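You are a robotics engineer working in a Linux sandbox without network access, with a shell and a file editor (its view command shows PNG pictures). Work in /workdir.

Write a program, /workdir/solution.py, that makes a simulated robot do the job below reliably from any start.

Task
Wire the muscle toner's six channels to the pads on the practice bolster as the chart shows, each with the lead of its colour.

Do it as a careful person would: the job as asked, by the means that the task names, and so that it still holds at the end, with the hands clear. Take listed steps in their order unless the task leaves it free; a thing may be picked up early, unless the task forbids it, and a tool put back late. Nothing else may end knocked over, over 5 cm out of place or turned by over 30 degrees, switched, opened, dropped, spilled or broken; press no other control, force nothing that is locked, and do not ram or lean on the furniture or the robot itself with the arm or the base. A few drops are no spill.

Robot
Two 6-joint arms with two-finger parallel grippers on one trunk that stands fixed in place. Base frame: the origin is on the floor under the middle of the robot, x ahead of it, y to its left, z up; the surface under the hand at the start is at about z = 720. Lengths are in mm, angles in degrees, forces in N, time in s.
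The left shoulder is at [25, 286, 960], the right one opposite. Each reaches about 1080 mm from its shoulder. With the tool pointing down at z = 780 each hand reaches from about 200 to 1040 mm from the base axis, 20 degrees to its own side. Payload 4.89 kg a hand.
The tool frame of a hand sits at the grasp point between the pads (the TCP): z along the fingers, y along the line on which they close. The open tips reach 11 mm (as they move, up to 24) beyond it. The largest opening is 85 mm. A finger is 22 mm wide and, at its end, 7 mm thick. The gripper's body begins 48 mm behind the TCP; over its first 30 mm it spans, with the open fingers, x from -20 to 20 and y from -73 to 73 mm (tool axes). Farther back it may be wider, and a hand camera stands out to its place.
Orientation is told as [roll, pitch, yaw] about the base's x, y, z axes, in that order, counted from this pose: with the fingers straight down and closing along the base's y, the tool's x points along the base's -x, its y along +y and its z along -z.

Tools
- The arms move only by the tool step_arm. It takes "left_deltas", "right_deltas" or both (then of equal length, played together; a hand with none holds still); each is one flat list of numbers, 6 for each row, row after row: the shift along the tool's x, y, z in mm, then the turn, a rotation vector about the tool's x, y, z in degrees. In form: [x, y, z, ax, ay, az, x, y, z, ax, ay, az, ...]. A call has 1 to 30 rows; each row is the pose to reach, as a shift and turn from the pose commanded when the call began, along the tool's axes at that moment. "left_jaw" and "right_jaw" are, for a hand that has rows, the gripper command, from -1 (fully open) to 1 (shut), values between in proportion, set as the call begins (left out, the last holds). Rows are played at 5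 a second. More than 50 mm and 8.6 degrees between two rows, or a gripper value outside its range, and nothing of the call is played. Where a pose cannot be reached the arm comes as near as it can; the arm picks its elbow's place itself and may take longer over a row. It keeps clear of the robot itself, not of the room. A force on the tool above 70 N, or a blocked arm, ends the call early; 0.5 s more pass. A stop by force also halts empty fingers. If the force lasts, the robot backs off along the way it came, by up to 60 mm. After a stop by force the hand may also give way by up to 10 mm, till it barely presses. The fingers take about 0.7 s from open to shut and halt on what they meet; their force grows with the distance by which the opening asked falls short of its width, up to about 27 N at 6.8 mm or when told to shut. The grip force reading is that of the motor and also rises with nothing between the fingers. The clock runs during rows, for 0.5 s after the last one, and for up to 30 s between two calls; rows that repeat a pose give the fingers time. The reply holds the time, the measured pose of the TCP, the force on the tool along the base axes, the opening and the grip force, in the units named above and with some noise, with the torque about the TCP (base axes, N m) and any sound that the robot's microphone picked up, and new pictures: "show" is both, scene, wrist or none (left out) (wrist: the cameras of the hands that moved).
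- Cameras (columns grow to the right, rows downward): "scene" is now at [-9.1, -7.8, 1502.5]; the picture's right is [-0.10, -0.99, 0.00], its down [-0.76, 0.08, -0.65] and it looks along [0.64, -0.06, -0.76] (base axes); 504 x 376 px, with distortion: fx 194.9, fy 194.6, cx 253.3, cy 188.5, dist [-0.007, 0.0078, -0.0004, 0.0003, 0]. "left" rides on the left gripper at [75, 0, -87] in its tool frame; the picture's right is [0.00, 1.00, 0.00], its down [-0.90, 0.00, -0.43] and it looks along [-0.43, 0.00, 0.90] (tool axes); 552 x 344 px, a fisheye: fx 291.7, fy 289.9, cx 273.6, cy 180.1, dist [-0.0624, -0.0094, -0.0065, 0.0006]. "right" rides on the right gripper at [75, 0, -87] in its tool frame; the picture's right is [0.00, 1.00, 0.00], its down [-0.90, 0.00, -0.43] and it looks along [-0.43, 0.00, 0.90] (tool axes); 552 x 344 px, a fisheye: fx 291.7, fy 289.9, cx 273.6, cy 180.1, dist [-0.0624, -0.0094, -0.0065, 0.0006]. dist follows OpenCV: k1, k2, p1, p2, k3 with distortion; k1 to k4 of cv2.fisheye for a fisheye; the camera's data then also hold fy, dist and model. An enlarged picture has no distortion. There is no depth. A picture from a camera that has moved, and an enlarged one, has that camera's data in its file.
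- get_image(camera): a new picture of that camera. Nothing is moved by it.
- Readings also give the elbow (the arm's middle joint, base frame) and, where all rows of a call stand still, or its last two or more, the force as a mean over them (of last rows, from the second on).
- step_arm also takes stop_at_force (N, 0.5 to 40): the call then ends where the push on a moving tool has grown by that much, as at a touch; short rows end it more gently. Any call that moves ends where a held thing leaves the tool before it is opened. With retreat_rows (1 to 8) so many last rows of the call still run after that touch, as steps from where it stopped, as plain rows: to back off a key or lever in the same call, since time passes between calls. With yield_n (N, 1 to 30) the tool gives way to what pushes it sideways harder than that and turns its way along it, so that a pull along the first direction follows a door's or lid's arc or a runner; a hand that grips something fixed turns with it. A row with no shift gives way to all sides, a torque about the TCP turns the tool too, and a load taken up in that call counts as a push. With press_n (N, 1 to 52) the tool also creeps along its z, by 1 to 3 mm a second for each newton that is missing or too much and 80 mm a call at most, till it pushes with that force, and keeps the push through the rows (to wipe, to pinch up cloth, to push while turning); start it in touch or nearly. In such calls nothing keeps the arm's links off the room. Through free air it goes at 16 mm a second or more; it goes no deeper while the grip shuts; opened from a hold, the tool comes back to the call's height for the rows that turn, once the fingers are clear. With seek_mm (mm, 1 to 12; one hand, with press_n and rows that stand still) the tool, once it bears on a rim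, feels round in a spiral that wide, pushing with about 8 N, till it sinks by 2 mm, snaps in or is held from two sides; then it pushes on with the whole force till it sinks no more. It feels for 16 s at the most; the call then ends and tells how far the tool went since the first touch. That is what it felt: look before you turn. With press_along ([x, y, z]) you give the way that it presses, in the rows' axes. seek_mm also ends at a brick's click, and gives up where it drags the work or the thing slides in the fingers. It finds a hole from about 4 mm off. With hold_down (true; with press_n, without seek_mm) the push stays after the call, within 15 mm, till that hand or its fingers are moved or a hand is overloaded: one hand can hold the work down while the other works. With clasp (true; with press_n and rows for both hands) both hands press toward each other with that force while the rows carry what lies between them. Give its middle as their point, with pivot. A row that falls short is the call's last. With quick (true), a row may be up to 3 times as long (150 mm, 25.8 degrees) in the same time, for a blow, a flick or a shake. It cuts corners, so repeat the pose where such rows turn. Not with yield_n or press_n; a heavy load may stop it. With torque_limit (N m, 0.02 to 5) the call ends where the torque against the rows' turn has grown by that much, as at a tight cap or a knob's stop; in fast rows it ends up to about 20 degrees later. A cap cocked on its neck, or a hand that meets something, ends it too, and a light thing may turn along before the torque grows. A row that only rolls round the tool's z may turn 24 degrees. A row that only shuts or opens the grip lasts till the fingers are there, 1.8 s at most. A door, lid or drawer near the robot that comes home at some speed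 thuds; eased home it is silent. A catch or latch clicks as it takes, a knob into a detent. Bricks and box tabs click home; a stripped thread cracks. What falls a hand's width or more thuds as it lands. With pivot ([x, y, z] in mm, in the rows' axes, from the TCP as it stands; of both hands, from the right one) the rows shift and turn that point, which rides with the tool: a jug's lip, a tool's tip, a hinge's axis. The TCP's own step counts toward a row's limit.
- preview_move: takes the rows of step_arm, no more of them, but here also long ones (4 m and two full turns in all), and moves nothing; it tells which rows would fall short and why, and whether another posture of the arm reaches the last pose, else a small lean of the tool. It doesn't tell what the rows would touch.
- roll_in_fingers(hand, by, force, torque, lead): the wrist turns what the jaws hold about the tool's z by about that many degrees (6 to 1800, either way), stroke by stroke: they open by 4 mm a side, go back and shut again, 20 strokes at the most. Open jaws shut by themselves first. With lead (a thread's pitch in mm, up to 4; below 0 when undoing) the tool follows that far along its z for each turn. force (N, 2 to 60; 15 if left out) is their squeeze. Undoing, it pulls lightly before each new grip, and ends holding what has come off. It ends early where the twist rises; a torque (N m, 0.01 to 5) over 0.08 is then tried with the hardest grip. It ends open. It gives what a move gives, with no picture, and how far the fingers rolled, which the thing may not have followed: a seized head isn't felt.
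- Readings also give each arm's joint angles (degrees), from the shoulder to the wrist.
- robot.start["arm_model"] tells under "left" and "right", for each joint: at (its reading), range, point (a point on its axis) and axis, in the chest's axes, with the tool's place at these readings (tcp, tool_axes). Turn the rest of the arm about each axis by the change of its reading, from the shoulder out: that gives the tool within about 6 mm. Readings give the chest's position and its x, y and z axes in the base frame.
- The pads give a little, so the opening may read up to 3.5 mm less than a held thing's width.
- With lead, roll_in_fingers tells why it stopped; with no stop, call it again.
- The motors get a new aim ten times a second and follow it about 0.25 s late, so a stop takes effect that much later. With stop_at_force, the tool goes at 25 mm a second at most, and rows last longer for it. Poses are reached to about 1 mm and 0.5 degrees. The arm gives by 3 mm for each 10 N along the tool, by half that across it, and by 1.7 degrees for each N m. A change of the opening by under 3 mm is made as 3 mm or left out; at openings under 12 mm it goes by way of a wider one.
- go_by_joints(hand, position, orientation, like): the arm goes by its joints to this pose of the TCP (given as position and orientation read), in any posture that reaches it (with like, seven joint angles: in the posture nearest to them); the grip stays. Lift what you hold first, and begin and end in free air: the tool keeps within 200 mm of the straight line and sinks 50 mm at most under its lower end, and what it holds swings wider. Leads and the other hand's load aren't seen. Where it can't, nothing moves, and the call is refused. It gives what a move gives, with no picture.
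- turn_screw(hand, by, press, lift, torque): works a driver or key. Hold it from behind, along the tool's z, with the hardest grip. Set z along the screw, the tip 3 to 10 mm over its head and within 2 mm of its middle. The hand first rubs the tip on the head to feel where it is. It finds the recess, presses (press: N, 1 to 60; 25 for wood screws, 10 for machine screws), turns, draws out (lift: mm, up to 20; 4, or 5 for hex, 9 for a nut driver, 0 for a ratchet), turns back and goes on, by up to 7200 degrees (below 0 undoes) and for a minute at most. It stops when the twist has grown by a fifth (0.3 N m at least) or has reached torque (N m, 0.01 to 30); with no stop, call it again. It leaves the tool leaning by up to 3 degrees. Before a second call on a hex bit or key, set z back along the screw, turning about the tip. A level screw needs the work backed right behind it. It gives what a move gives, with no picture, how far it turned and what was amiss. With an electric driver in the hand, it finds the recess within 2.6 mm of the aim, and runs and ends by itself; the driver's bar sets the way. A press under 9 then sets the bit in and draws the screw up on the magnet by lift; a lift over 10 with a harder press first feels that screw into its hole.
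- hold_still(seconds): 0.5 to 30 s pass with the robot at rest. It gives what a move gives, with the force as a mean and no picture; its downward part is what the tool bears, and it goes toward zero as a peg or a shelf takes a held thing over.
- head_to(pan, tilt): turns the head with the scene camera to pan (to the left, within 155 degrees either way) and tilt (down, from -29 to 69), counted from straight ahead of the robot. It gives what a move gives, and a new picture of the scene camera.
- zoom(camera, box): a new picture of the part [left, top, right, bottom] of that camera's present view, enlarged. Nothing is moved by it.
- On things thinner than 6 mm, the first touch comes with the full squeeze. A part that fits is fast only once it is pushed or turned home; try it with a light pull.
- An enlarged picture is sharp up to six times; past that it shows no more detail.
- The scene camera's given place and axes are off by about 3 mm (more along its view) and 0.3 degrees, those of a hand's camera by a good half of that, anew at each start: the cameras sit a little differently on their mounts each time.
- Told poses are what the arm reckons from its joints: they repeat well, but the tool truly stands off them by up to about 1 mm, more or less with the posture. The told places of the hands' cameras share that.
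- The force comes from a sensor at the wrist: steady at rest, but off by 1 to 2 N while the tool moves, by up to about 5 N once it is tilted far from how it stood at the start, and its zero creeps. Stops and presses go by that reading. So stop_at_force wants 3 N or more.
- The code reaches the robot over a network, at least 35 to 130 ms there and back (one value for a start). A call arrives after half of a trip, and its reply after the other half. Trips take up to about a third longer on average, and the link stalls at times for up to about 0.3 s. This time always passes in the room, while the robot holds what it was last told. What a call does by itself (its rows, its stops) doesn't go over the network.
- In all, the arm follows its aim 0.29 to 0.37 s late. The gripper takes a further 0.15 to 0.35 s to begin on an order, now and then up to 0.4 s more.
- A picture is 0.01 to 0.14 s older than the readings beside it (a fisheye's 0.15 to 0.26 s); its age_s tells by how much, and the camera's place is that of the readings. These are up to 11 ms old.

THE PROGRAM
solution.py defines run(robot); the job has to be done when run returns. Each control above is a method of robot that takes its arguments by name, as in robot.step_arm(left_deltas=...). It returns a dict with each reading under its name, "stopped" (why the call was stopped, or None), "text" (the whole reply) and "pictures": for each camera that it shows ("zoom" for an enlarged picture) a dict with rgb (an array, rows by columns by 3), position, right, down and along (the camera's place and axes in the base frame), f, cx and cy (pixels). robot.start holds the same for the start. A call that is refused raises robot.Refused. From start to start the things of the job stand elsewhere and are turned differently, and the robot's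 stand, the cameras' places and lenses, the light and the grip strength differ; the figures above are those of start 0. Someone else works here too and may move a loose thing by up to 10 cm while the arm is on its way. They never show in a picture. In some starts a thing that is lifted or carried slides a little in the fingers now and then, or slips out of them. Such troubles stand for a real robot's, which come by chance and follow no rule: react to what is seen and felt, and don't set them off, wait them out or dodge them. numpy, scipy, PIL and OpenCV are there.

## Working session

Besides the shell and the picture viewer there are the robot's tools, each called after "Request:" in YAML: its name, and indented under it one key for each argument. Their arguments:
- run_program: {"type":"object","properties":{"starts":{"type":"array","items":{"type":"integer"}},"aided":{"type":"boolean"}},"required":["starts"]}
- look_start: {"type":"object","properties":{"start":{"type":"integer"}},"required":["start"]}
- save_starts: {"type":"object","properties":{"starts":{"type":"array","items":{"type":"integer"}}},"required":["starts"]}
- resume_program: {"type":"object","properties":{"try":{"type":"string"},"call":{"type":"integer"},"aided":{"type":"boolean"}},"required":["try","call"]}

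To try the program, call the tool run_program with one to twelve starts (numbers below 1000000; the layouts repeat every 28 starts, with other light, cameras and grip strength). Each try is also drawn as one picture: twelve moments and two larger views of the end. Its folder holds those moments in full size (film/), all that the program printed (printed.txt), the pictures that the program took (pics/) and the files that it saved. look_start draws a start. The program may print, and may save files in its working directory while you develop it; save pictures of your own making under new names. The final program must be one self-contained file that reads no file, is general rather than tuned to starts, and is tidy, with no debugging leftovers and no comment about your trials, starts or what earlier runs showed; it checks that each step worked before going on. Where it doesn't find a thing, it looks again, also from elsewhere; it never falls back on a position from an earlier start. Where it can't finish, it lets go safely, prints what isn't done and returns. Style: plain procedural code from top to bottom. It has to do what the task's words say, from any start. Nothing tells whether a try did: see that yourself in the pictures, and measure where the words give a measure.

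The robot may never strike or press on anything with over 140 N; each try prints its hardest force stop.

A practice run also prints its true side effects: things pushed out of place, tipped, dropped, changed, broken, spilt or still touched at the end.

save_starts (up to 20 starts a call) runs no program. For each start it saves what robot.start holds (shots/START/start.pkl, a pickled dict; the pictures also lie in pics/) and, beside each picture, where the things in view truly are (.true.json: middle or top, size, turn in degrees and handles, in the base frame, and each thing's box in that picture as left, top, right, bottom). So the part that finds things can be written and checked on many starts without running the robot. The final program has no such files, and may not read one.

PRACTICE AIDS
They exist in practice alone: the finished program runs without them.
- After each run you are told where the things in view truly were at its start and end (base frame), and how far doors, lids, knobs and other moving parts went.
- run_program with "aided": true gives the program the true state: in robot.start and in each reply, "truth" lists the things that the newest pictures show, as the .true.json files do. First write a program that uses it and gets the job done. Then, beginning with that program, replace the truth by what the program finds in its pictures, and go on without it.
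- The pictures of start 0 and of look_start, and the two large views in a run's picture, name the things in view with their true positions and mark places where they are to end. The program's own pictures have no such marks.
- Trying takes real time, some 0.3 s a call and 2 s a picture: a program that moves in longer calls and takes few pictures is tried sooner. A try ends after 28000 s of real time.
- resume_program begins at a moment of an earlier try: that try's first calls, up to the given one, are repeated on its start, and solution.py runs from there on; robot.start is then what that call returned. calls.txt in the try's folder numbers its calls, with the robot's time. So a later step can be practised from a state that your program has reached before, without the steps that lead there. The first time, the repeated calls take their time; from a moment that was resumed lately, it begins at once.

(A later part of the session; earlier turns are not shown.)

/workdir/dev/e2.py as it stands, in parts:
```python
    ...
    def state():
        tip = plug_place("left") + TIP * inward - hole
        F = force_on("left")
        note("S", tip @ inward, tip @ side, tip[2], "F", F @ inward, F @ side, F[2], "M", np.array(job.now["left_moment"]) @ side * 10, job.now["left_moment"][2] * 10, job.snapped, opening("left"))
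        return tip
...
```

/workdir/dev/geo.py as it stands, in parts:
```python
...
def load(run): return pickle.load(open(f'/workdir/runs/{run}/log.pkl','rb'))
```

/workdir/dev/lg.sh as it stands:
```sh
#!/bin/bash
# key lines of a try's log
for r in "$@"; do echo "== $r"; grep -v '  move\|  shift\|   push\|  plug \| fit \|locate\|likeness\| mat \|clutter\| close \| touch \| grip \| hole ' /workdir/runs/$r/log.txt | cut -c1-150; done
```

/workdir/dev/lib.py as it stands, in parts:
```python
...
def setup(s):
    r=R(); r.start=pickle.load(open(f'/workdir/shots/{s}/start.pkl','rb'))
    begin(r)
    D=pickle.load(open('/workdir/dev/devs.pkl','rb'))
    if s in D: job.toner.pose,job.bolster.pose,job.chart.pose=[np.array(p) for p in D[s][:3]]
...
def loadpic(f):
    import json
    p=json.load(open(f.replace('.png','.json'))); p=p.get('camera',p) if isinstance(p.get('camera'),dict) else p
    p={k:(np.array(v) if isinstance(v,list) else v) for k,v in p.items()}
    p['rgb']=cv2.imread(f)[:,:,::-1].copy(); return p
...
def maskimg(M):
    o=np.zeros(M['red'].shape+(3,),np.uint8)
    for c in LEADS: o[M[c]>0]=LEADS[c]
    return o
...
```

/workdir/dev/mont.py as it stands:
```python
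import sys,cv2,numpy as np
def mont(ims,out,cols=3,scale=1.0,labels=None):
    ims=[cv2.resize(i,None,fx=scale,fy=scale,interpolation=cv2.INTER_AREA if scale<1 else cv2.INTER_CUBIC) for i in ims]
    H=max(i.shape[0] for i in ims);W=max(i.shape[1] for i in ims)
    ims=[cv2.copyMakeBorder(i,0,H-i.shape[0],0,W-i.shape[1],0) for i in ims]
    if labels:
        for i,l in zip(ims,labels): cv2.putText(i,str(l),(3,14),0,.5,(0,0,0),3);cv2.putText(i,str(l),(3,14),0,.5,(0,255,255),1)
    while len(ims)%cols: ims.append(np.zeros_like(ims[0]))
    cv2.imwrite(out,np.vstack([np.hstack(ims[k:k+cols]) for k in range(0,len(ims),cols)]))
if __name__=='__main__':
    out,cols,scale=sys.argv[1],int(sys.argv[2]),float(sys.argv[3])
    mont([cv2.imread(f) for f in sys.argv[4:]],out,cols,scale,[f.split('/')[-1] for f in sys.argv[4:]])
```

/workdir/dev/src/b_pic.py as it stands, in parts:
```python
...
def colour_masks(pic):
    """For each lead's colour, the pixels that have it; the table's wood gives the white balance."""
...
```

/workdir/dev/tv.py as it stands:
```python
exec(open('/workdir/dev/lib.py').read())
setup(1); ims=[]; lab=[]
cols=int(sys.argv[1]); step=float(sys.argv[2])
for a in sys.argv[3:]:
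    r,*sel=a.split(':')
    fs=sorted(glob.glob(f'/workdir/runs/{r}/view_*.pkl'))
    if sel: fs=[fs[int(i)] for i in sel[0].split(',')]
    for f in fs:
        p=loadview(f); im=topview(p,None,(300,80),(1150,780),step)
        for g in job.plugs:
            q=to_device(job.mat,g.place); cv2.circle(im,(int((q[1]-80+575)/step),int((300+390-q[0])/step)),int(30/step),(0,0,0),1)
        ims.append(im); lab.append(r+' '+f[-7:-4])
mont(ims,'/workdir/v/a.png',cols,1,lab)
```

Request:
run_program:
  starts: [0,2,4,5,6,8,9,10]

```text
start 0: the program did not end by itself; ended at 128 s after 53 calls; force stops 0; side effects: none; picture: runs/029_start0/film.png
truly, at the start (base frame, mm): red toner lead middle [550.0, -215.0, 724.0]; red toner plug middle [521.0, -15.0, 726.0], turned 12.0 degrees; red toner plug middle [512.0, -80.0, 726.0], turned 12.0 degrees; blue toner lead middle [615.0, -268.0, 723.0]; blue toner plug middle [473.0, -125.0, 726.0], turned 58.0 degrees; blue toner plug middle [512.0, -175.0, 726.0], turned 58.0 degrees; yellow toner lead middle [786.0, -203.0, 723.0]; yellow toner plug middle [643.0, -56.0, 726.0], turned 48.0 degrees; yellow toner plug middle [679.0, -118.0, 726.0], turned 44.0 degrees; green toner lead middle [546.0, -281.0, 723.0]; green toner plug middle [406.0, -143.0, 726.0], turned 45.0 degrees; green toner plug middle [431.0, -193.0, 726.0], turned 45.0 degrees; purple toner lead middle [727.0, -190.0, 723.0]; purple toner plug middle [579.0, -56.0, 726.0], turned 49.0 degrees; purple toner plug middle [609.0, -109.0, 726.0], turned 50.0 degrees; orange toner lead middle [720.0, -325.0, 722.0]
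truly, at the end (base frame, mm): red toner lead middle [550.0, -215.0, 724.0]; red toner plug middle [520.0, -16.0, 726.0], turned 12.0 degrees; red toner plug middle [512.0, -79.0, 726.0], turned 12.0 degrees; blue toner lead middle [759.0, 340.0, 726.0]; blue toner plug middle [990.0, 417.0, 756.0], turned -138.0 degrees; blue toner plug middle [531.0, 147.0, 726.0], turned 146.0 degrees; yellow toner lead middle [786.0, -203.0, 723.0]; yellow toner plug middle [643.0, -56.0, 726.0], turned 48.0 degrees; yellow toner plug middle [679.0, -118.0, 726.0], turned 44.0 degrees; green toner lead middle [546.0, -281.0, 723.0]; green toner plug middle [405.0, -142.0, 726.0], turned 45.0 degrees; green toner plug middle [431.0, -193.0, 726.0], turned 45.0 degrees; purple toner lead middle [727.0, -190.0, 723.0]; purple toner plug middle [579.0, -56.0, 726.0], turned 49.0 degrees; purple toner plug middle [609.0, -109.0, 726.0], turned 50.0 degrees; orange toner lead middle [720.0, -325.0, 722.0]

start 2: the program did not end by itself; ended at 155 s after 79 calls; force stops 0; side effects: none; picture: runs/029_start2/film.png
truly, at the start (base frame, mm): red toner lead middle [737.0, -153.0, 723.0]; red toner plug middle [596.0, -12.0, 726.0], turned 45.0 degrees; red toner plug middle [624.0, -66.0, 726.0], turned 46.0 degrees; blue toner lead middle [713.0, -257.0, 725.0]; blue toner plug middle [568.0, -135.0, 726.0], turned -137.0 degrees; blue toner plug middle [586.0, -176.0, 726.0], turned -124.0 degrees; yellow toner lead middle [825.0, -161.0, 722.0]; yellow toner plug middle [676.0, -25.0, 726.0], turned 51.0 degrees; yellow toner plug middle [708.0, -80.0, 726.0], turned 51.0 degrees; green toner lead middle [617.0, -257.0, 722.0]; green toner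 plug middle [485.0, -105.0, 726.0], turned 51.0 degrees; green toner plug middle [518.0, -159.0, 726.0], turned 51.0 degrees; purple toner lead middle [791.0, -195.0, 723.0]; purple toner plug middle [653.0, -54.0, 726.0], turned 53.0 degrees; purple toner plug middle [676.0, -105.0, 726.0], turned 46.0 degrees; orange toner lead middle [725.0, -253.0, 723.0]
truly, at the end (base frame, mm): red toner lead middle [737.0, -153.0, 723.0]; red toner plug middle [596.0, -12.0, 726.0], turned 45.0 degrees; red toner plug middle [624.0, -66.0, 726.0], turned 46.0 degrees; blue toner lead middle [713.0, -257.0, 725.0]; blue toner plug middle [568.0, -135.0, 726.0], turned -138.0 degrees; blue toner plug middle [586.0, -176.0, 726.0], turned -124.0 degrees; yellow toner lead middle [825.0, -161.0, 722.0]; yellow toner plug middle [676.0, -25.0, 726.0], turned 51.0 degrees; yellow toner plug middle [708.0, -80.0, 726.0], turned 51.0 degrees; green toner lead middle [716.0, 311.0, 726.0]; green toner plug middle [937.0, 416.0, 756.0], turned -137.0 degrees; green toner plug middle [505.0, 97.0, 726.0], turned 146.0 degrees; purple toner lead middle [791.0, -195.0, 723.0]; purple toner plug middle [653.0, -54.0, 726.0], turned 53.0 degrees; purple toner plug middle [676.0, -105.0, 726.0], turned 46.0 degrees; orange toner lead middle [725.0, -253.0, 723.0]

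start 4: the program ran to its end; ended at 1016 s after 516 calls; force stops 0; side effects: none; picture: runs/029_start4/film.png
truly, at the start (base frame, mm): red toner lead middle [680.0, -199.0, 722.0]; red toner plug middle [532.0, -63.0, 726.0], turned 50.0 degrees; red toner plug middle [564.0, -118.0, 726.0], turned 50.0 degrees; blue toner lead middle [535.0, -320.0, 712.0]; blue toner plug middle [478.0, -129.0, 726.0], turned 17.0 degrees; blue toner plug middle [476.0, -192.0, 726.0], turned 17.0 degrees; yellow toner lead middle [854.0, -279.0, 725.0]; yellow toner plug middle [720.0, -132.0, 726.0], turned 48.0 degrees; yellow toner plug middle [745.0, -184.0, 726.0], turned 43.0 degrees; green toner lead middle [679.0, -388.0, 722.0]; green toner plug middle [545.0, -238.0, 726.0], turned 44.0 degrees; green toner plug middle [572.0, -296.0, 726.0], turned 44.0 degrees; purple toner lead middle [832.0, -272.0, 722.0]; purple toner plug middle [676.0, -147.0, 726.0], turned 49.0 degrees; purple toner plug middle [710.0, -197.0, 726.0], turned 52.0 degrees; orange toner lead middle [728.0, -165.0, 724.0]
truly, at the end (base frame, mm): red toner lead middle [827.0, 345.0, 736.0]; red toner plug middle [1044.0, 424.0, 756.0], turned -135.0 degrees; red toner plug middle [761.0, 137.0, 776.0], turned -136.0 degrees; blue toner lead middle [798.0, 386.0, 732.0]; blue toner plug middle [1014.0, 394.0, 756.0], turned -136.0 degrees; blue toner plug middle [828.0, 201.0, 776.0], turned 44.0 degrees; yellow toner lead middle [760.0, 294.0, 742.0]; yellow toner plug middle [983.0, 363.0, 756.0], turned -135.0 degrees; yellow toner plug middle [695.0, 74.0, 776.0], turned -136.0 degrees; green toner lead middle [744.0, 333.0, 738.0]; green toner plug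 middle [952.0, 334.0, 756.0], turned -135.0 degrees; green toner plug middle [794.0, 169.0, 776.0], turned -135.0 degrees; purple toner lead middle [707.0, 258.0, 740.0]; purple toner plug middle [922.0, 303.0, 756.0], turned -135.0 degrees; purple toner plug middle [662.0, 42.0, 776.0], turned -137.0 degrees; orange toner lead middle [744.0, 215.0, 743.0]
12 seated

start 5: the program ran to its end; ended at 1032 s after 540 calls; force stops 2, the hardest at 70 N; side effects: none; picture: runs/029_start5/film.png
truly, at the start (base frame, mm): red toner lead middle [716.0, -264.0, 722.0]; red toner plug middle [582.0, -114.0, 726.0], turned 45.0 degrees; red toner plug middle [609.0, -171.0, 726.0], turned 45.0 degrees; blue toner lead middle [661.0, -310.0, 723.0]; blue toner plug middle [522.0, -169.0, 726.0], turned 41.0 degrees; blue toner plug middle [547.0, -222.0, 726.0], turned 48.0 degrees; yellow toner lead middle [825.0, -215.0, 724.0]; yellow toner plug middle [682.0, -75.0, 726.0], turned -137.0 degrees; yellow toner plug middle [711.0, -131.0, 726.0], turned -127.0 degrees; green toner lead middle [569.0, -325.0, 722.0]; green toner plug middle [436.0, -174.0, 726.0], turned 44.0 degrees; green toner plug middle [463.0, -232.0, 726.0], turned 44.0 degrees; purple toner lead middle [758.0, -219.0, 722.0]; purple toner plug middle [613.0, -85.0, 726.0], turned 46.0 degrees; purple toner plug middle [640.0, -135.0, 726.0], turned 52.0 degrees; orange toner lead middle [685.0, -296.0, 723.0]
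truly, at the end (base frame, mm): red toner lead middle [805.0, 384.0, 736.0]; red toner plug middle [719.0, 171.0, 776.0], turned -137.0 degrees; blue toner lead middle [805.0, 414.0, 738.0]; blue toner plug middle [988.0, 428.0, 756.0], turned -141.0 degrees; blue toner plug middle [787.0, 233.0, 776.0], turned -136.0 degrees; yellow toner lead middle [713.0, 343.0, 740.0]; yellow toner plug middle [954.0, 401.0, 756.0], turned 39.0 degrees; yellow toner plug middle [652.0, 108.0, 776.0], turned 43.0 degrees; green toner lead middle [748.0, 326.0, 734.0]; green toner plug middle [921.0, 374.0, 756.0], turned -141.0 degrees; green toner plug middle [753.0, 202.0, 776.0], turned -136.0 degrees; purple toner lead middle [674.0, 297.0, 739.0]; purple toner plug middle [887.0, 348.0, 756.0], turned -141.0 degrees; purple toner plug middle [619.0, 75.0, 776.0], turned -137.0 degrees; orange toner lead middle [665.0, 341.0, 723.0]; orange toner plug middle [686.0, 139.0, 776.0], turned -137.0 degrees
12 seated

start 6: the program ran to its end; ended at 1086 s after 601 calls; force stops 1, the hardest at 70 N; side effects: none; picture: runs/029_start6/film.png
truly, at the start (base frame, mm): red toner lead middle [781.0, -330.0, 722.0]; red toner plug middle [642.0, -185.0, 726.0], turned 47.0 degrees; red toner plug middle [671.0, -241.0, 726.0], turned 47.0 degrees; blue toner lead middle [724.0, -381.0, 722.0]; blue toner plug middle [578.0, -242.0, 726.0], turned 49.0 degrees; blue toner plug middle [610.0, -297.0, 726.0], turned 49.0 degrees; yellow toner lead middle [821.0, -203.0, 722.0]; yellow toner plug middle [662.0, -79.0, 726.0], turned 55.0 degrees; yellow toner plug middle [699.0, -131.0, 726.0], turned 55.0 degrees; green toner lead middle [577.0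, -276.0, 722.0]; green toner plug middle [433.0, -148.0, 726.0], turned 75.0 degrees; green toner plug middle [485.0, -184.0, 726.0], turned 75.0 degrees; purple toner lead middle [675.0, -175.0, 722.0]; purple toner plug middle [532.0, -32.0, 726.0], turned 48.0 degrees; purple toner plug middle [563.0, -88.0, 726.0], turned 48.0 degrees; orange toner lead middle [682.0, -279.0, 722.0]
truly, at the end (base frame, mm): red toner lead middle [786.0, 359.0, 739.0]; red toner plug middle [712.0, 175.0, 776.0], turned -140.0 degrees; blue toner lead middle [791.0, 418.0, 734.0]; blue toner plug middle [782.0, 235.0, 776.0], turned -140.0 degrees; yellow toner lead middle [737.0, 325.0, 745.0]; yellow toner plug middle [642.0, 116.0, 776.0], turned -141.0 degrees; green toner lead middle [778.0, 320.0, 739.0]; green toner plug middle [747.0, 205.0, 776.0], turned -140.0 degrees; purple toner lead middle [703.0, 266.0, 734.0]; purple toner plug middle [907.0, 323.0, 756.0], turned -140.0 degrees; purple toner plug middle [606.0, 86.0, 776.0], turned -140.0 degrees; orange toner lead middle [703.0, 241.0, 761.0]; orange toner plug middle [874.0, 296.0, 756.0], turned -140.0 degrees; orange toner plug middle [677.0, 145.0, 776.0], turned -139.0 degrees
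the red plug did not snap into the bolster
12 seated

start 8: the program ran to its end; ended at 1041 s after 519 calls; force stops 0; side effects: none; picture: runs/029_start8/film.png
truly, at the start (base frame, mm): red toner lead middle [704.0, -281.0, 724.0]; red toner plug middle [548.0, -149.0, 726.0], turned 51.0 degrees; red toner plug middle [588.0, -210.0, 726.0], turned 42.0 degrees; blue toner lead middle [684.0, -409.0, 724.0]; blue toner plug middle [548.0, -265.0, 726.0], turned 49.0 degrees; blue toner plug middle [568.0, -322.0, 726.0], turned 49.0 degrees; yellow toner lead middle [819.0, -325.0, 724.0]; yellow toner plug middle [692.0, -186.0, 726.0], turned 74.0 degrees; yellow toner plug middle [744.0, -223.0, 726.0], turned 74.0 degrees; green toner lead middle [602.0, -345.0, 723.0]; green toner plug middle [456.0, -209.0, 726.0], turned 46.0 degrees; green toner plug middle [486.0, -262.0, 726.0], turned 47.0 degrees; purple toner lead middle [713.0, -322.0, 723.0]; purple toner plug middle [616.0, -137.0, 726.0], turned 39.0 degrees; purple toner plug middle [654.0, -214.0, 727.0], turned 5.0 degrees; orange toner lead middle [703.0, -379.0, 723.0]
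truly, at the end (base frame, mm): red toner lead middle [789.0, 321.0, 740.0]; red toner plug middle [708.0, 119.0, 776.0], turned -135.0 degrees; blue toner lead middle [769.0, 324.0, 735.0]; blue toner plug middle [774.0, 183.0, 776.0], turned 45.0 degrees; yellow toner lead middle [761.0, 265.0, 737.0]; yellow toner plug middle [947.0, 332.0, 756.0], turned -134.0 degrees; yellow toner plug middle [643.0, 54.0, 776.0], turned -136.0 degrees; green toner lead middle [733.0, 240.0, 737.0]; green toner plug middle [917.0, 302.0, 756.0], turned -135.0 degrees; green toner plug middle [741.0, 151.0, 776.0], turned -134.0 degrees; purple toner lead middle [657.0, 235.0, 738.0]; purple toner plug middle [886.0, 272.0, 756.0], turned -135.0 degrees; purple toner plug middle [610.0, 22.0, 776.0], turned -135.0 degrees; orange toner lead middle [683.0, 189.0, 765.0]; orange toner plug middle [856.0, 241.0, 756.0], turned -134.0 degrees; orange toner plug middle [675.0, 87.0, 776.0], turned -136.0 degrees
12 seated

start 9: the program ran to its end; ended at 1219 s after 685 calls; force stops 0; side effects: none; picture: runs/029_start9/film.png
truly, at the start (base frame, mm): red toner lead middle [685.0, -246.0, 724.0]; red toner plug middle [585.0, -71.0, 726.0], turned 32.0 degrees; red toner plug middle [603.0, -132.0, 726.0], turned 36.0 degrees; blue toner lead middle [669.0, -321.0, 723.0]; blue toner plug middle [534.0, -174.0, 726.0], turned 44.0 degrees; blue toner plug middle [560.0, -229.0, 726.0], turned 45.0 degrees; yellow toner lead middle [838.0, -219.0, 722.0]; yellow toner plug middle [679.0, -95.0, 726.0], turned 55.0 degrees; yellow toner plug middle [716.0, -147.0, 726.0], turned 55.0 degrees; green toner lead middle [588.0, -300.0, 722.0];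 green toner plug middle [436.0, -171.0, 726.0], turned 65.0 degrees; green toner plug middle [481.0, -215.0, 726.0], turned 65.0 degrees; purple toner lead middle [792.0, -292.0, 722.0]; purple toner plug middle [657.0, -142.0, 726.0], turned 45.0 degrees; purple toner plug middle [684.0, -199.0, 726.0], turned 45.0 degrees; orange toner lead middle [749.0, -311.0, 726.0]
truly, at the end (base frame, mm): red toner lead middle [803.0, 348.0, 746.0]; red toner plug middle [610.0, 148.0, 741.0], turned -179.0 degrees; blue toner lead middle [830.0, 357.0, 743.0]; blue toner plug middle [814.0, 244.0, 776.0], turned -146.0 degrees; yellow toner lead middle [744.0, 293.0, 749.0]; yellow toner plug middle [660.0, 144.0, 775.0], turned -143.0 degrees; green toner lead middle [793.0, 323.0, 733.0]; green toner plug middle [775.0, 219.0, 776.0], turned -146.0 degrees; purple toner lead middle [721.0, 240.0, 772.0]; purple toner plug middle [621.0, 119.0, 776.0], turned -148.0 degrees; orange toner lead middle [716.0, 323.0, 727.0]; orange toner plug middle [893.0, 280.0, 756.0], turned 41.0 degrees; orange toner plug middle [698.0, 169.0, 776.0], turned -147.0 degrees
the red plug has slipped out of the fingers
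the bolster is not where it was
the blue plug did not snap into the bolster
11 seated

start 10: the program ran to its end; ended at 1341 s after 768 calls; force stops 1, the hardest at 70 N; side effects: none; picture: runs/029_start10/film.png
truly, at the start (base frame, mm): red toner lead middle [706.0, -314.0, 722.0]; red toner plug middle [563.0, -173.0, 726.0], turned 58.0 degrees; red toner plug middle [602.0, -223.0, 726.0], turned 58.0 degrees; blue toner lead middle [656.0, -385.0, 722.0]; blue toner plug middle [527.0, -231.0, 726.0], turned 43.0 degrees; blue toner plug middle [552.0, -289.0, 726.0], turned 43.0 degrees; yellow toner lead middle [806.0, -276.0, 722.0]; yellow toner plug middle [657.0, -140.0, 726.0], turned 50.0 degrees; yellow toner plug middle [689.0, -195.0, 726.0], turned 50.0 degrees; green toner lead middle [545.0, -296.0, 722.0]; green toner plug middle [487.0, -105.0, 726.0], turned 17.0 degrees; green toner plug middle [484.0, -169.0, 726.0], turned 17.0 degrees; purple toner lead middle [747.0, -304.0, 722.0]; purple toner plug middle [612.0, -155.0, 726.0], turned 45.0 degrees; purple toner plug middle [639.0, -212.0, 726.0], turned 45.0 degrees; orange toner lead middle [687.0, -364.0, 722.0]
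truly, at the end (base frame, mm): red toner lead middle [792.0, 302.0, 739.0]; red toner plug middle [684.0, 101.0, 779.0], turned -133.0 degrees; blue toner lead middle [749.0, 192.0, 767.0]; blue toner plug middle [538.0, -12.0, 735.0], turned 117.0 degrees; yellow toner lead middle [726.0, 246.0, 733.0]; yellow toner plug middle [531.0, 22.0, 729.0], turned 158.0 degrees; green toner lead middle [743.0, 243.0, 731.0]; green toner plug middle [714.0, 135.0, 779.0], turned -131.0 degrees; purple toner lead middle [660.0, 169.0, 755.0]; purple toner plug middle [591.0, -1.0, 779.0], turned -133.0 degrees; orange toner lead middle [665.0, 221.0, 741.0]; orange toner plug middle [652.0, 66.0, 779.0], turned -132.0 degrees
the toner is not where it was
the blue plug did not come between the fingers
the yellow plug did not snap into the bolster
the yellow plug did not snap into the bolster
the bolster is not where it was
the yellow plug did not come between the fingers
the yellow plug did not come between the fingers
the yellow plug did not come between the fingers
the yellow plug did not come between the fingers
10 seated
```

```bash
cd /workdir; for s in 0 2; do tail -5 runs/029_start$s/printed.txt; tail -4 runs/029_start$s/log.txt | cut -c1-200; tail -4 runs/029_start$s/calls.txt; done; for s in 5 6 10; do echo == $s; grep -n 'above 70\|70 N\|too high\|force limit\|overload' runs/029_start$s/log.txt | cut -c1-260; done; grep -h 'stopped in' runs/029_*/log.txt | sed 's/.*stopped in row [0-9]* //' | cut -c1-70 | sort | uniq -c
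```

```text
116#52   plug purple [66.0, 231.0] 140.0 score 0.9 clutter 0.0 pieces 2.0 take [1.0, 1.0] cost 0.63
116#52   plug purple [125.0, 243.0] 140.0 score 0.89 clutter 0.0 pieces 2.0 take [1.0, 1.0] cost 1.28
116#52   plug orange [160.0, 289.0] 132.0 score 0.85 clutter 0.0 pieces 1.0 take [1.0, 1.0] cost 0.71
116#52   plug orange [218.0, 311.0] 132.0 score 0.82 clutter 0.0 pieces 1.0 take [1.0, 1.0] cost 1.46
50 116.5 s zoom
51 116.6 s zoom
52 116.7 s zoom
53 127.6 s step_arm
150#76 close green [505.1, 100.4, -124.0, 9.3]
150#76 clutter [0.0, 0.0, 0.0, 0.0, 0.0]
151#77   move left [508.0, 105.0, 764.0] off [0.5, -0.1, -0.3] [0.0, -0.0, -124.0] F [0.5, -0.6, 0.3] w 23.7 j7 -103.2 
153#78   move left [508.0, 105.0, 750.0] off [-0.5, -0.5, 0.2] [-0.0, 0.0, -124.0] F [0.5, -0.3, 0.5] w 23.7 j7 -102.9 
76 149.6 s get_image
77 151.4 s step_arm
78 152.7 s step_arm
79 154.7 s step_arm
== 5
206:306#149   shift right [0.0, 0.0, 0.0] at [643.0, 25.4, 808.6] F [-2.8, -5.0, 4.4] w 9.9 stopped in row 5 (right hand): the force on the tool passed its limit at 70 N (the readings are from after the
649:1003#520   shift right [0.0, 0.0, 0.0] at [647.5, 21.1, 808.7] F [-5.3, -5.1, 4.8] w 10.4 stopped in row 4 (right hand): the force on the tool passed its limit at 70 N (the readings are from after the
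== 6
423:609#323   shift right [0.0, 0.0, 0.0] at [625.2, 40.1, 808.6] F [-0.7, -7.3, 5.7] w 10.4 stopped in row 4 (right hand): the force on the tool passed its limit at 70 N (the readings are from after the
== 10
723:1017#575   shift left [0.0, 0.0, 0.0] at [535.8, 64.3, 747.5] F [-0.8, 0.0, -0.5] w 12.2 stopped in row 3 (left hand): the force on the tool passed its limit at 70 N (the readings are from after the 
      9 (left hand): it sank and bea
      1 (left hand): it sank and bears again, or
      8 (left hand): it sank and bears again, or 
     59 (left hand): it sank and bears again, or i
     77 (left hand): it sank and bears again, or is held from two sides; the c
     97 (left hand): the force on the tool changed by as much as was asked; th
      1 (left hand): the force on the tool passed its limit at 70 N (the readi
     75 (right hand): the force on the tool changed by as much as was asked; t
      3 (right hand): the force on the tool passed its limit at 70 N (the read
```

```bash
cd /workdir; grep -h 'HOME' runs/029_*/log.txt | awk '$5==0 || $7<10' | cut -c1-150;  dev/lg.sh 029_start9 | grep -v ' seats \| lay \|refit toner' | cut -c1-130 | tail -32; python dev/tv.py 5 3.1 029_start9
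```

```text
95#46 HOME toner 21.5 0.0 w 12.2 10/7.5 14/7.9 20/9.0 27/9.5
108#57 HOME toner 21.5 1.0 w 7.6 6/9.8 13/9.8 17/11.3 17/13.5
403#217 HOME bolster 115.0 0.0 w 11.9 11/8.1 15/8.5 18/10.6 26/10.7
584#317 HOME bolster 69.0 0.0 w 11.9 9/3.2 18/3.2 25/3.3 33/3.4
600#332 HOME bolster 69.0 0.0 w 7.6 6/7.0 10/7.8 17/7.9 27/7.8 33/7.9 39/8.3 48/8.5 50/10.1
687#384 HOME bolster 69.0 0.0 w 11.9 8/4.4 15/4.5 25/4.5
704#399 HOME bolster 69.0 0.0 w 7.9 5/5.3 10/5.5 14/7.1 22/7.0 30/7.1 37/7.2 43/6.8 49/8.1
815#455 HOME toner 107.5 0.0 w 11.9 8/7.8 14/7.9 23/8.5 28/8.5
829#467 HOME toner 107.5 1.0 w 7.2 7/8.5 13/8.5 20/9.1 21/11.3 21/13.1
1085#617 HOME bolster -23.0 0.0 w 11.9 10/7.4 18/7.4 24/7.4 33/7.5
1095#626 HOME bolster -23.0 1.0 w 7.6 8/9.7 13/10.6 14/13.5
333#165 HOME bolster -23.0 0.0 w 12.0 8/3.3 14/4.3 13/6.4 12/8.7 12/11.7 12/14.1 10/16.8 13/18.9
936#477 HOME toner 107.5 0.0 w 12.0 8/5.4 16/5.4 24/5.5 27/5.9
950#489 HOME toner 107.5 1.0 w 7.6 5/7.1 12/7.1 17/7.6 22/8.4 17/12.5
628#335 HOME bolster -23.0 0.0 w 12.0 7/3.2 12/3.6 9/6.3 11/9.4 8/12.3 9/14.9
642#348 HOME bolster -23.0 0.0 w 8.1 6/15.8 7/17.4 12/18.6 13/21.0 13/22.9 14/25.2 12/28.1
729#403 HOME bolster -23.0 0.0 w 12.0 8/5.1 16/5.1 22/5.3 23/7.1 25/9.1 24/10.9 23/14.6 21/17.5
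744#417 HOME bolster -23.0 1.0 w 8.1 4/9.1 8/10.0 13/11.0 18/11.6 24/11.8 32/11.8 26/17.1
607#299 HOME toner -107.5 0.0 w 12.0 8/7.8 18/7.9 22/8.2 22/12.9 25/15.1
619#309 HOME toner -107.5 1.0 w 7.6 7/15.7 14/15.6 19/15.7 19/18.1
104#45 HOME toner 21.5 0.0 w 12.2 9/6.0 15/6.1 23/6.2 27/8.8
659#349 HOME bolster -23.0 0.0 w 11.9 11/6.7 19/6.7 25/6.8 31/6.4
667#356 HOME bolster -23.0 0.0 w 0.0
914#496 HOME bolster -115.0 0.0 w 12.2 7/3.8 16/3.8 23/3.8 30/3.8
938#517 HOME bolster -115.0 0.0 w 12.2 4/5.5 8/6.9 16/7.0 22/7.1 26/7.6 26/10.8 26/13.0 26/15.7 27/17.8 26/20.4 26/22.6 26/25.8 26/27.9 27/29.5
1028#569 HOME bolster -115.0 0.0 w 11.9 8/3.5 15/3.6 22/3.6 29/3.6
582#305 HOME toner -107.5 1.0 w 11.9 8/5.2 14/5.6 13/10.7 17/11.7 18/14.4
617#328 PICK left red along -5.0 raised 0.3 width 11.9 offset [-4.8, 0.0, 18.9]
625#333 refit bolster [731.2, 119.8, -40.7] by [3.0, 2.8, 0.2] score 0.45 0.45
654#345 START red bolster depth 6.74 u -1.05 z 4.61 snap 0.0 the left tool went since the first touch: [3.0, -1.3, 5.1] | stopped 
659#349 HOME bolster -23.0 0.0 w 11.9 11/6.7 19/6.7 25/6.8 31/6.4
667#356 HOME bolster -23.0 0.0 w 0.0
672#359 TROUBLE red the red plug has slipped out of the fingers
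702#380 PICK left red along 1.0 raised 6.4 width 11.2 offset [1.7, -0.0, 24.8]
741#403 PICK left red along 1.0 raised 0.3 width 12.9 offset [1.9, -0.0, 19.0]
747#408 refit bolster [715.8, 120.8, -38.3] by [-12.2, 3.5, 2.4] score 0.11 0.2
747#408 TROUBLE red the bolster is not where it was
784#431 PICK left blue along -5.0 raised 0.4 width 11.9 offset [-5.1, -0.0, 19.0]
837#451 START blue toner depth 5.19 u -0.87 z 1.56 snap 0.0 the left tool went since the first touch: [3.5, -4.1, 0.5] | stopped i
841#455 HOME toner -64.5 1.0 w 11.9 9/5.2 13/5.5 20/6.6 18/10.7
875#476 PICK left blue along -5.0 raised 0.5 width 11.9 offset [-5.1, -0.0, 19.2]
883#481 refit bolster [724.1, 170.1, -56.3] by [3.2, 1.5, 0.3] score 0.46 0.46
910#492 START blue bolster depth 3.75 u -1.11 z 4.12 snap 0.0 the left tool went since the first touch: [2.7, -2.4, 3.2] | stopped
914#496 HOME bolster -115.0 0.0 w 12.2 7/3.8 16/3.8 23/3.8 30/3.8
938#517 HOME bolster -115.0 0.0 w 12.2 4/5.5 8/6.9 16/7.0 22/7.1 26/7.6 26/10.8 26/13.0 26/15.7 27/17.8 26/20.4 26/22.6 26/25.8 26
946#522 TROUBLE blue the blue plug did not snap into the bolster
992#550 PICK left blue along -5.0 raised 0.3 width 11.9 offset [-5.1, 0.0, 19.2]
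998#555 refit bolster [725.1, 169.9, -56.8] by [3.5, 1.8, -0.1] score 0.45 0.45
1024#565 START blue bolster depth 3.53 u -0.9 z 3.11 snap 0.0 the left tool went since the first touch: [3.0, -3.0, 2.7] | stopped
1028#569 HOME bolster -115.0 0.0 w 11.9 8/3.5 15/3.6 22/3.6 29/3.6
1046#585 HOME bolster -115.0 1.0 w 11.9 5/5.5 9/6.4 13/8.7 19/8.7 21/9.8 25/11.6 29/12.6 23/17.0 21/19.6
1081#607 PICK left purple along -5.0 raised 0.4 width 11.9 offset [-5.0, -0.0, 18.9]
1135#627 START purple toner depth 9.52 u -0.52 z 0.99 snap 0.0 the left tool went since the first touch: [3.3, -3.8, 0.6] | stoppe
1137#629 HOME toner 64.5 1.0 w 11.9 9/9.5 18/9.9
1172#650 PICK left purple along -5.0 raised 0.5 width 11.9 offset [-4.2, 0.0, 18.8]
1180#655 refit bolster [727.8, 170.2, -57.2] by [5.5, 2.8, -0.1] score 0.45 0.45
1200#666 START purple bolster depth 4.81 u -0.21 z 0.88 snap 0.0 the left tool went since the first touch: [2.7, -4.3, 0.6] | stop
1207#672 HOME bolster 115.0 1.0 w 11.9 9/4.8 16/4.9 24/5.0 17/9.5 18/11.7 22/12.7
```

View /workdir/v/a.png

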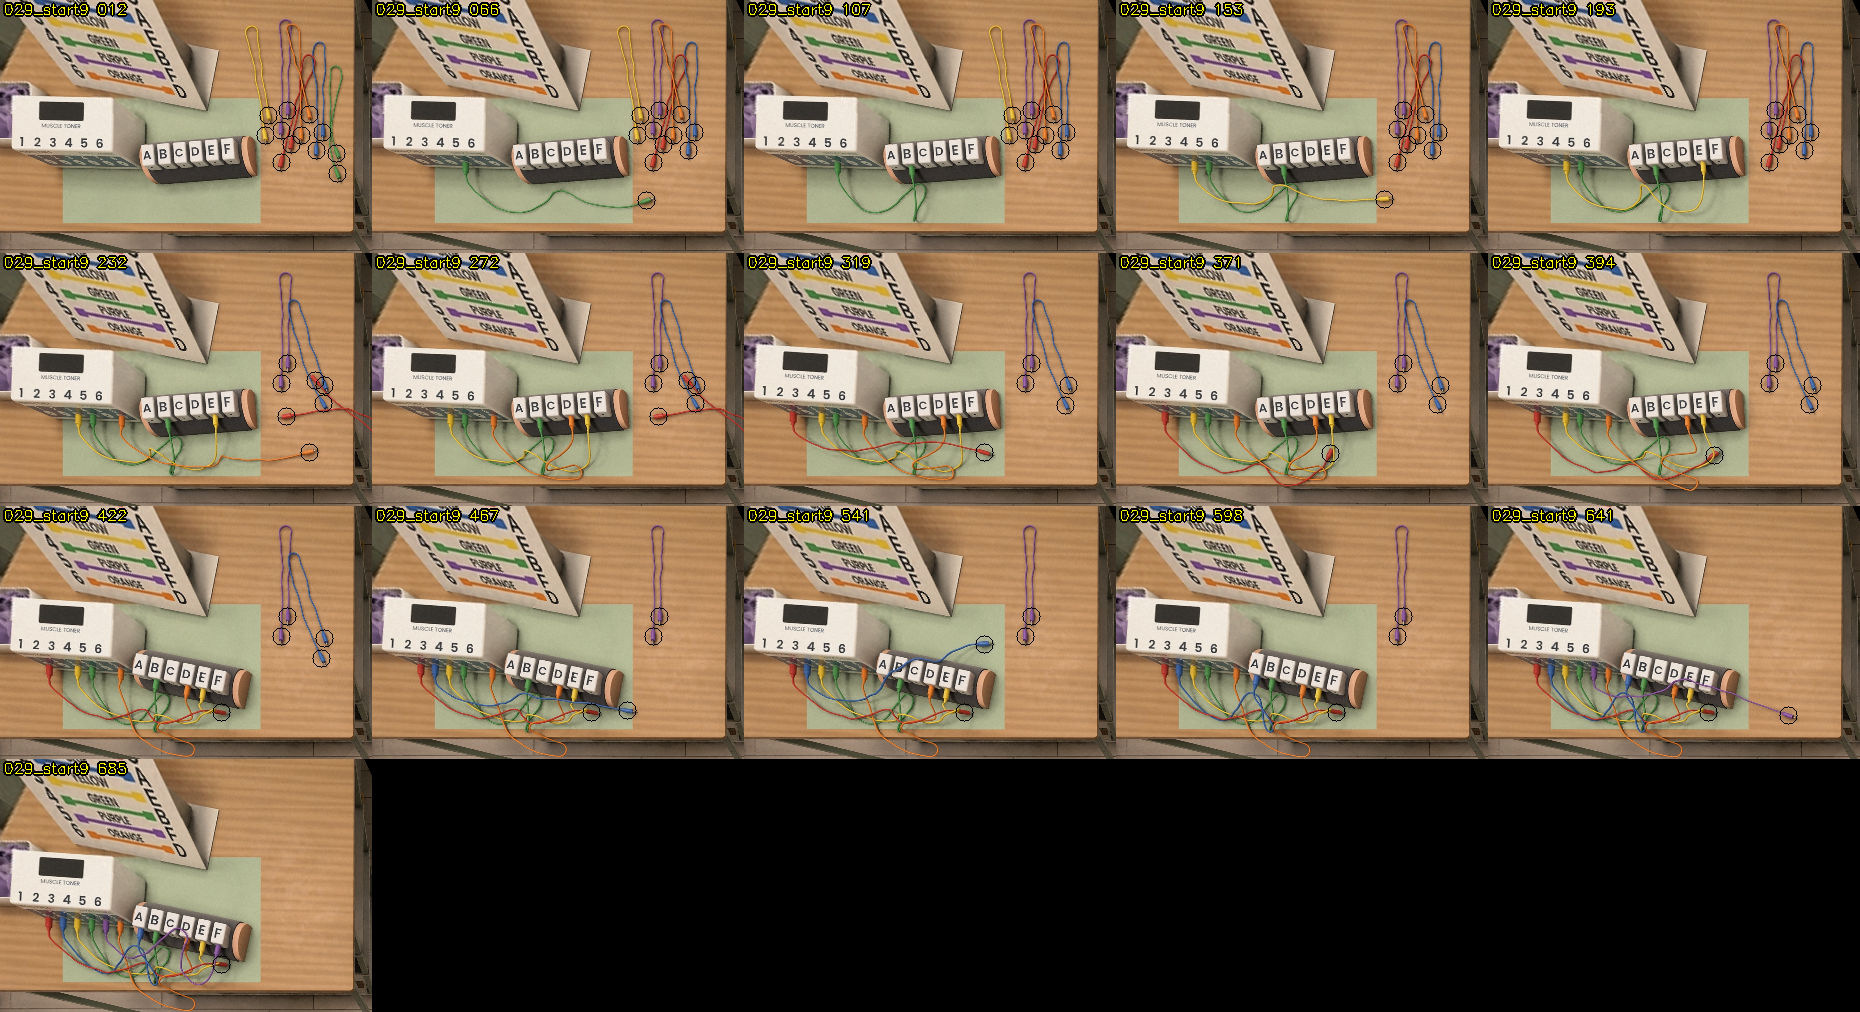

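```bash
cd /workdir; grep -h 'START' runs/029_start*/log.txt runs/023_start*/log.txt | awk '{printf "%s %s %s d %s u %s z %s\n",$1,$3,$4,$6,$8,$10}' | awk '$9>1.5 || $9<-1.5' ; awk -F'#' '{split($2,a," "); if (a[1]>=323 && a[1]<=359) print}' runs/029_start9/log.txt | grep -v '  plug \|clutter' | cut -c1-150; ls runs/029_start9/pics | grep png | sed -n '1,400p' | tr '\n' ' ' | cut -c1-100
```

```text
684#381 yellow bolster d 4.41 u -1.2 z 1.89
324#157 red bolster d 3.24 u -0.35 z 2.72
838#428 yellow bolster d 7.46 u -1.0 z -1.55
86#40 purple toner d 10.1 u -0.15 z -1.89
405#204 orange toner d 7.94 u 0.12 z -1.88
622#329 red bolster d 3.07 u -0.66 z 3.2
100#41 green toner d 6.07 u -0.57 z 1.56
576#300 red toner d 5.15 u -0.17 z 2.46
654#345 red bolster d 6.74 u -1.05 z 4.61
837#451 blue toner d 5.19 u -0.87 z 1.56
910#492 blue bolster d 3.75 u -1.11 z 4.12
1024#565 blue bolster d 3.53 u -0.9 z 3.11
804#417 red bolster d 4.45 u -0.7 z 2.34
1002#526 orange toner d -1.26 u -2.47 z 9.77
1016#531 orange toner d 5.11 u -1.24 z 2.28
612#323 blue toner d 10.96 u -0.64 z -3.2
610#323   move left [591.0, 98.0, 764.0] off [0.4, 0.2, -0.1] [0.0, 0.0, -136.0] F [-0.5, -0.9, 0.0] w 24.1 j7 -117.1 
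611#324   move left [591.0, 98.0, 750.0] off [-0.6, 0.1, 0.3] [-0.0, -0.0, -136.0] F [-0.2, -0.5, -0.8] w 24.1 j7 -117.2 
613#325   shift left [0.0, 0.0, 0.0] at [590.1, 98.2, 749.7] F [-0.6, -0.5, -0.9] w 16.1 
615#326   shift left [-0.0, -0.0, -12.0] at [590.4, 98.0, 744.3] F [-0.6, -0.1, 0.2] w 16.1 stopped in row 4 (left hand): the force on the tool change
616#327   shift left [0.0, 0.0, 1.5] at [590.4, 98.0, 745.2] F [-0.9, -0.7, -0.6] w 16.1 
617#328   shift left [0.0, 0.0, 0.0] at [590.4, 98.0, 745.2] F [-0.7, -0.5, -0.5] w 11.9 
617#328 PICK left red along -5.0 raised 0.3 width 11.9 offset [-4.8, 0.0, 18.9]
618#329   move left [590.0, 98.0, 775.0] off [-0.3, 0.2, 0.7] [-0.0, -0.0, -136.0] F [-0.8, -0.6, -0.6] w 11.9 j7 -117.1 
620#330   move left [606.0, 110.0, 876.0] off [-0.0, -0.1, -0.3] [0.0, 0.0, -152.0] F [0.0, -0.8, -1.8] w 11.9 j7 -134.7 
623#331   move left [676.0, 193.0, 884.0] off [0.0, 0.0, 0.2] [-0.0, -0.0, -41.0] F [-1.0, -0.5, -0.9] w 11.9 j7 -32.8 
625#332   move left [703.0, 170.0, 874.0] off [-0.3, 0.2, -0.2] [0.0, 0.0, -41.0] F [-0.3, 0.7, -0.3] w 11.9 j7 -30.6 
625#333 refit bolster [731.2, 119.8, -40.7] by [3.0, 2.8, 0.2] score 0.45 0.45
629#334   move right [644.0, -94.0, 916.0] off [-1.0, 0.6, 0.8] [-0.0, 60.0, -110.0] F [2.8, 3.3, 4.5] w 9.4 j7 125.7 
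631#335   move right [677.0, -5.0, 826.0] off [1.1, 0.1, -0.6] [0.0, 60.0, -110.0] F [2.6, 3.1, 4.5] w 9.4 j7 137.8 
632#336   shift right [-0.0, -0.0, -28.0] at [678.5, -5.3, 809.1] F [2.8, 3.1, 4.5] w 9.4 stopped in row 6 (right hand): the force on the tool changed
632#336 touch [1.0, -0.7, -1.4]
635#337   shift right [0.0, 0.0, 0.0] at [678.1, -7.4, 806.8] F [0.5, -0.9, 49.8] w 9.4 
636#338   move left [714.0, 165.0, 819.0] off [0.5, 0.3, -0.6] [0.0, 0.0, -41.0] F [-0.2, -0.3, -0.1] w 11.9 j7 -30.5 
639#339   move left [715.0, 164.0, 794.0] off [-0.4, -0.7, 0.6] [-0.0, -0.0, -41.0] F [-0.6, -0.5, 0.2] w 11.9 j7 -30.5 
639#341 grip front 1.3 aside 2.9 wide 12.8 offset [-6.1, 2.9, 18.9]
639#341 hole -0.8 0.6 contrast 0.41
640#342   shift left [2.4, -3.5, -0.6] at [717.4, 160.0, 793.7] F [-0.9, -0.6, -0.4] w 11.9 
641#343   shift left [-0.2, -0.4, 0.7] at [717.0, 159.9, 795.3] F [-0.5, -0.8, -0.6] w 11.9 
642#344   shift left [0.2, -0.3, -0.9] at [717.4, 159.9, 794.1] F [-0.3, -0.9, -0.4] w 11.9 
654#345   shift left [0.0, 0.0, 0.0] at [726.9, 152.2, 799.1] F [-1.7, 0.5, 1.2] w 11.9 the left tool went since the first touch: [3.0, -1.3, 5.1] | s
654#345 START red bolster depth 6.74 u -1.05 z 4.61 snap 0.0 the left tool went since the first touch: [3.0, -1.3, 5.1] | stopped in row 2 (left hand)
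656#346   shift left [1.9, -1.6, 0.0] at [727.0, 152.1, 799.3] F [-9.1, 6.4, 2.0] w 11.9 
657#347   shift left [1.9, -1.6, 0.0] at [727.1, 152.1, 799.4] F [-16.1, 9.9, 3.4] w 11.9 
658#348   shift left [1.9, -1.6, 0.0] at [727.2, 152.0, 799.5] F [-19.2, 15.4, 4.7] w 11.9 
659#349   shift left [1.9, -1.6, 0.0] at [727.0, 152.1, 799.6] F [-25.2, 18.4, 5.9] w 11.9 
659#349 HOME bolster -23.0 0.0 w 11.9 11/6.7 19/6.7 25/6.8 31/6.4
660#350   shift left [-4.7, 4.1, -0.0] at [726.8, 152.2, 799.3] F [-13.9, 9.7, 4.4] w 11.9 
661#351   shift left [-2.6, 2.2, -0.0] at [726.6, 152.4, 799.1] F [-2.4, 0.4, -0.5] w 11.9 
661#353 grip front -0.4 aside -0.7 wide 12.7 offset [-5.7, 2.2, 18.9]
663#354   shift left [0.0, 0.0, 0.0] at [727.2, 152.1, 798.8] F [-0.6, -0.4, -0.6] w 18.5 
665#355   shift left [-17.6, 14.9, -6.8] at [709.8, 166.6, 791.7] F [-0.7, 0.0, -0.9] w 18.5 
667#356   shift left [0.0, 0.0, 0.0] at [710.1, 166.5, 791.5] F [-0.6, -0.1, -0.6] w 0.0 
667#356 HOME bolster -23.0 0.0 w 0.0
669#357   shift left [0.0, 0.0, 0.0] at [710.5, 166.6, 791.3] F [-0.4, 0.1, -0.6] w 17.8 
670#358   shift left [14.8, -13.2, 2.3] at [724.6, 153.1, 793.7] F [-0.8, -0.2, -0.6] w 17.8 
672#359   shift left [0.0, 0.0, 0.0] at [725.4, 153.3, 793.3] F [-0.7, -0.1, -0.7] w 0.0 
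672#359 TROUBLE red the red plug has slipped out of the fingers
000_left.png 000_right.png 000_scene.png 002_scene.png 003_zoom.png 004_zoom.png 005_zoom.png 007_zo
```

```bash
cd /workdir; ls runs/029_start9/pics | grep -c png; cat runs/029_start9/pics/003_zoom.json | head -c 700; echo; cat >> dev/lib.py <<'E'
def picat(run,callno):
    """file of the picture taken by a call (calls.txt number)"""
    L=[l.split() for l in open(f'/workdir/runs/{run}/calls.txt')]
    P=[int(l[0]) for l in L if l[3] in('zoom','get_image','head_to')]
    F=[f for f in sorted(glob.glob(f'/workdir/runs/{run}/pics/*.png'),key=lambda f:int(f.split('/')[-1].split('_')[0])) if not f.split('/')[-1].startswith('000')]
    assert len(P)==len(F),(len(P),len(F))
    return F[P.index(callno)]
def loglines(run,key):
    return [(int(l.split()[0].split('#')[1]),l.split()[1:]) for l in open(f'/workdir/runs/{run}/log.txt') if len(l.split())>1 and l.split()[1]==key]
def statesat(run):
    S={}
    with open(f'/workdir/runs/{run}/state.pkl','rb') as h:
        while True:
            try: n,s=pickle.load(h); S[n]=s
            except EOFError: return S
E
cat > dev/x.py <<'E'
exec(open('/workdir/dev/lib.py').read())
ims=[];lab=[]
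for r in ['029_start9','029_start6']:
    G=loglines(r,'hole')
    for n,w in loglines(r,'START'):
        z=float(w[8])
        if abs(z)>1.5 or len(ims)%4==0:
            g=max(k for k,_ in G if k<n)
            ims.append(cv2.resize(cv2.imread(picat(r,g)),(378,282))); lab.append(f'{r[4:]} {g} {w[1]} z{z}')
mont(ims[:15],'/workdir/v/a.png',5,1,lab[:15])
E
python dev/x.py
```

```text
170
{"position": [-9.1, 0.2, 1502.1], "right": [0.0014, -1.0, 0.0], "down": [-0.7664, -0.0011, -0.6424], "along": [0.6424, 0.0009, -0.7664], "f": 470.8, "cx": 274.1, "cy": 195.1, "age_s": 0.025}
```

View /workdir/v/a.png

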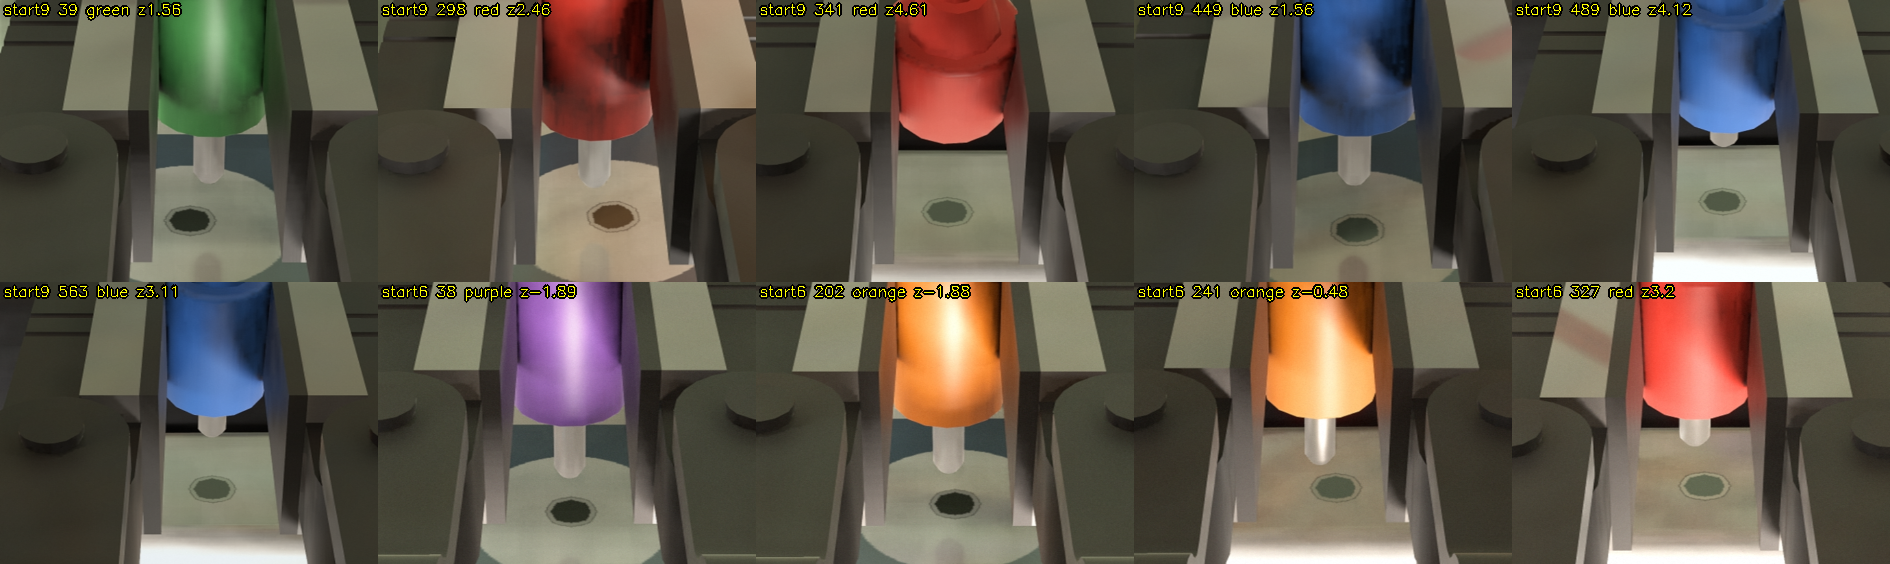

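```bash
cd /workdir; cat > dev/x.py <<'E'
exec(open('/workdir/dev/lib.py').read())
ims=[];lab=[]
setup(9)
for r,gs in [('029_start9',[39,298,341,489,563]),('029_start6',[38,202,241,327])]:
    for g in gs:
        p=loadpic(picat(r,g-1)); m=maskimg(colour_masks(p))
        c=lambda x:cv2.resize(x[90:260,235:315,::-1],None,fx=2.6,fy=2.6,interpolation=cv2.INTER_CUBIC)
        ims.append(np.vstack([c(p['rgb']),c(m)])); lab.append(f'{r[4:]} {g}')
mont(ims,'/workdir/v/a.png',9,1,lab)
E
python dev/x.py
```

```text
(no output)
```

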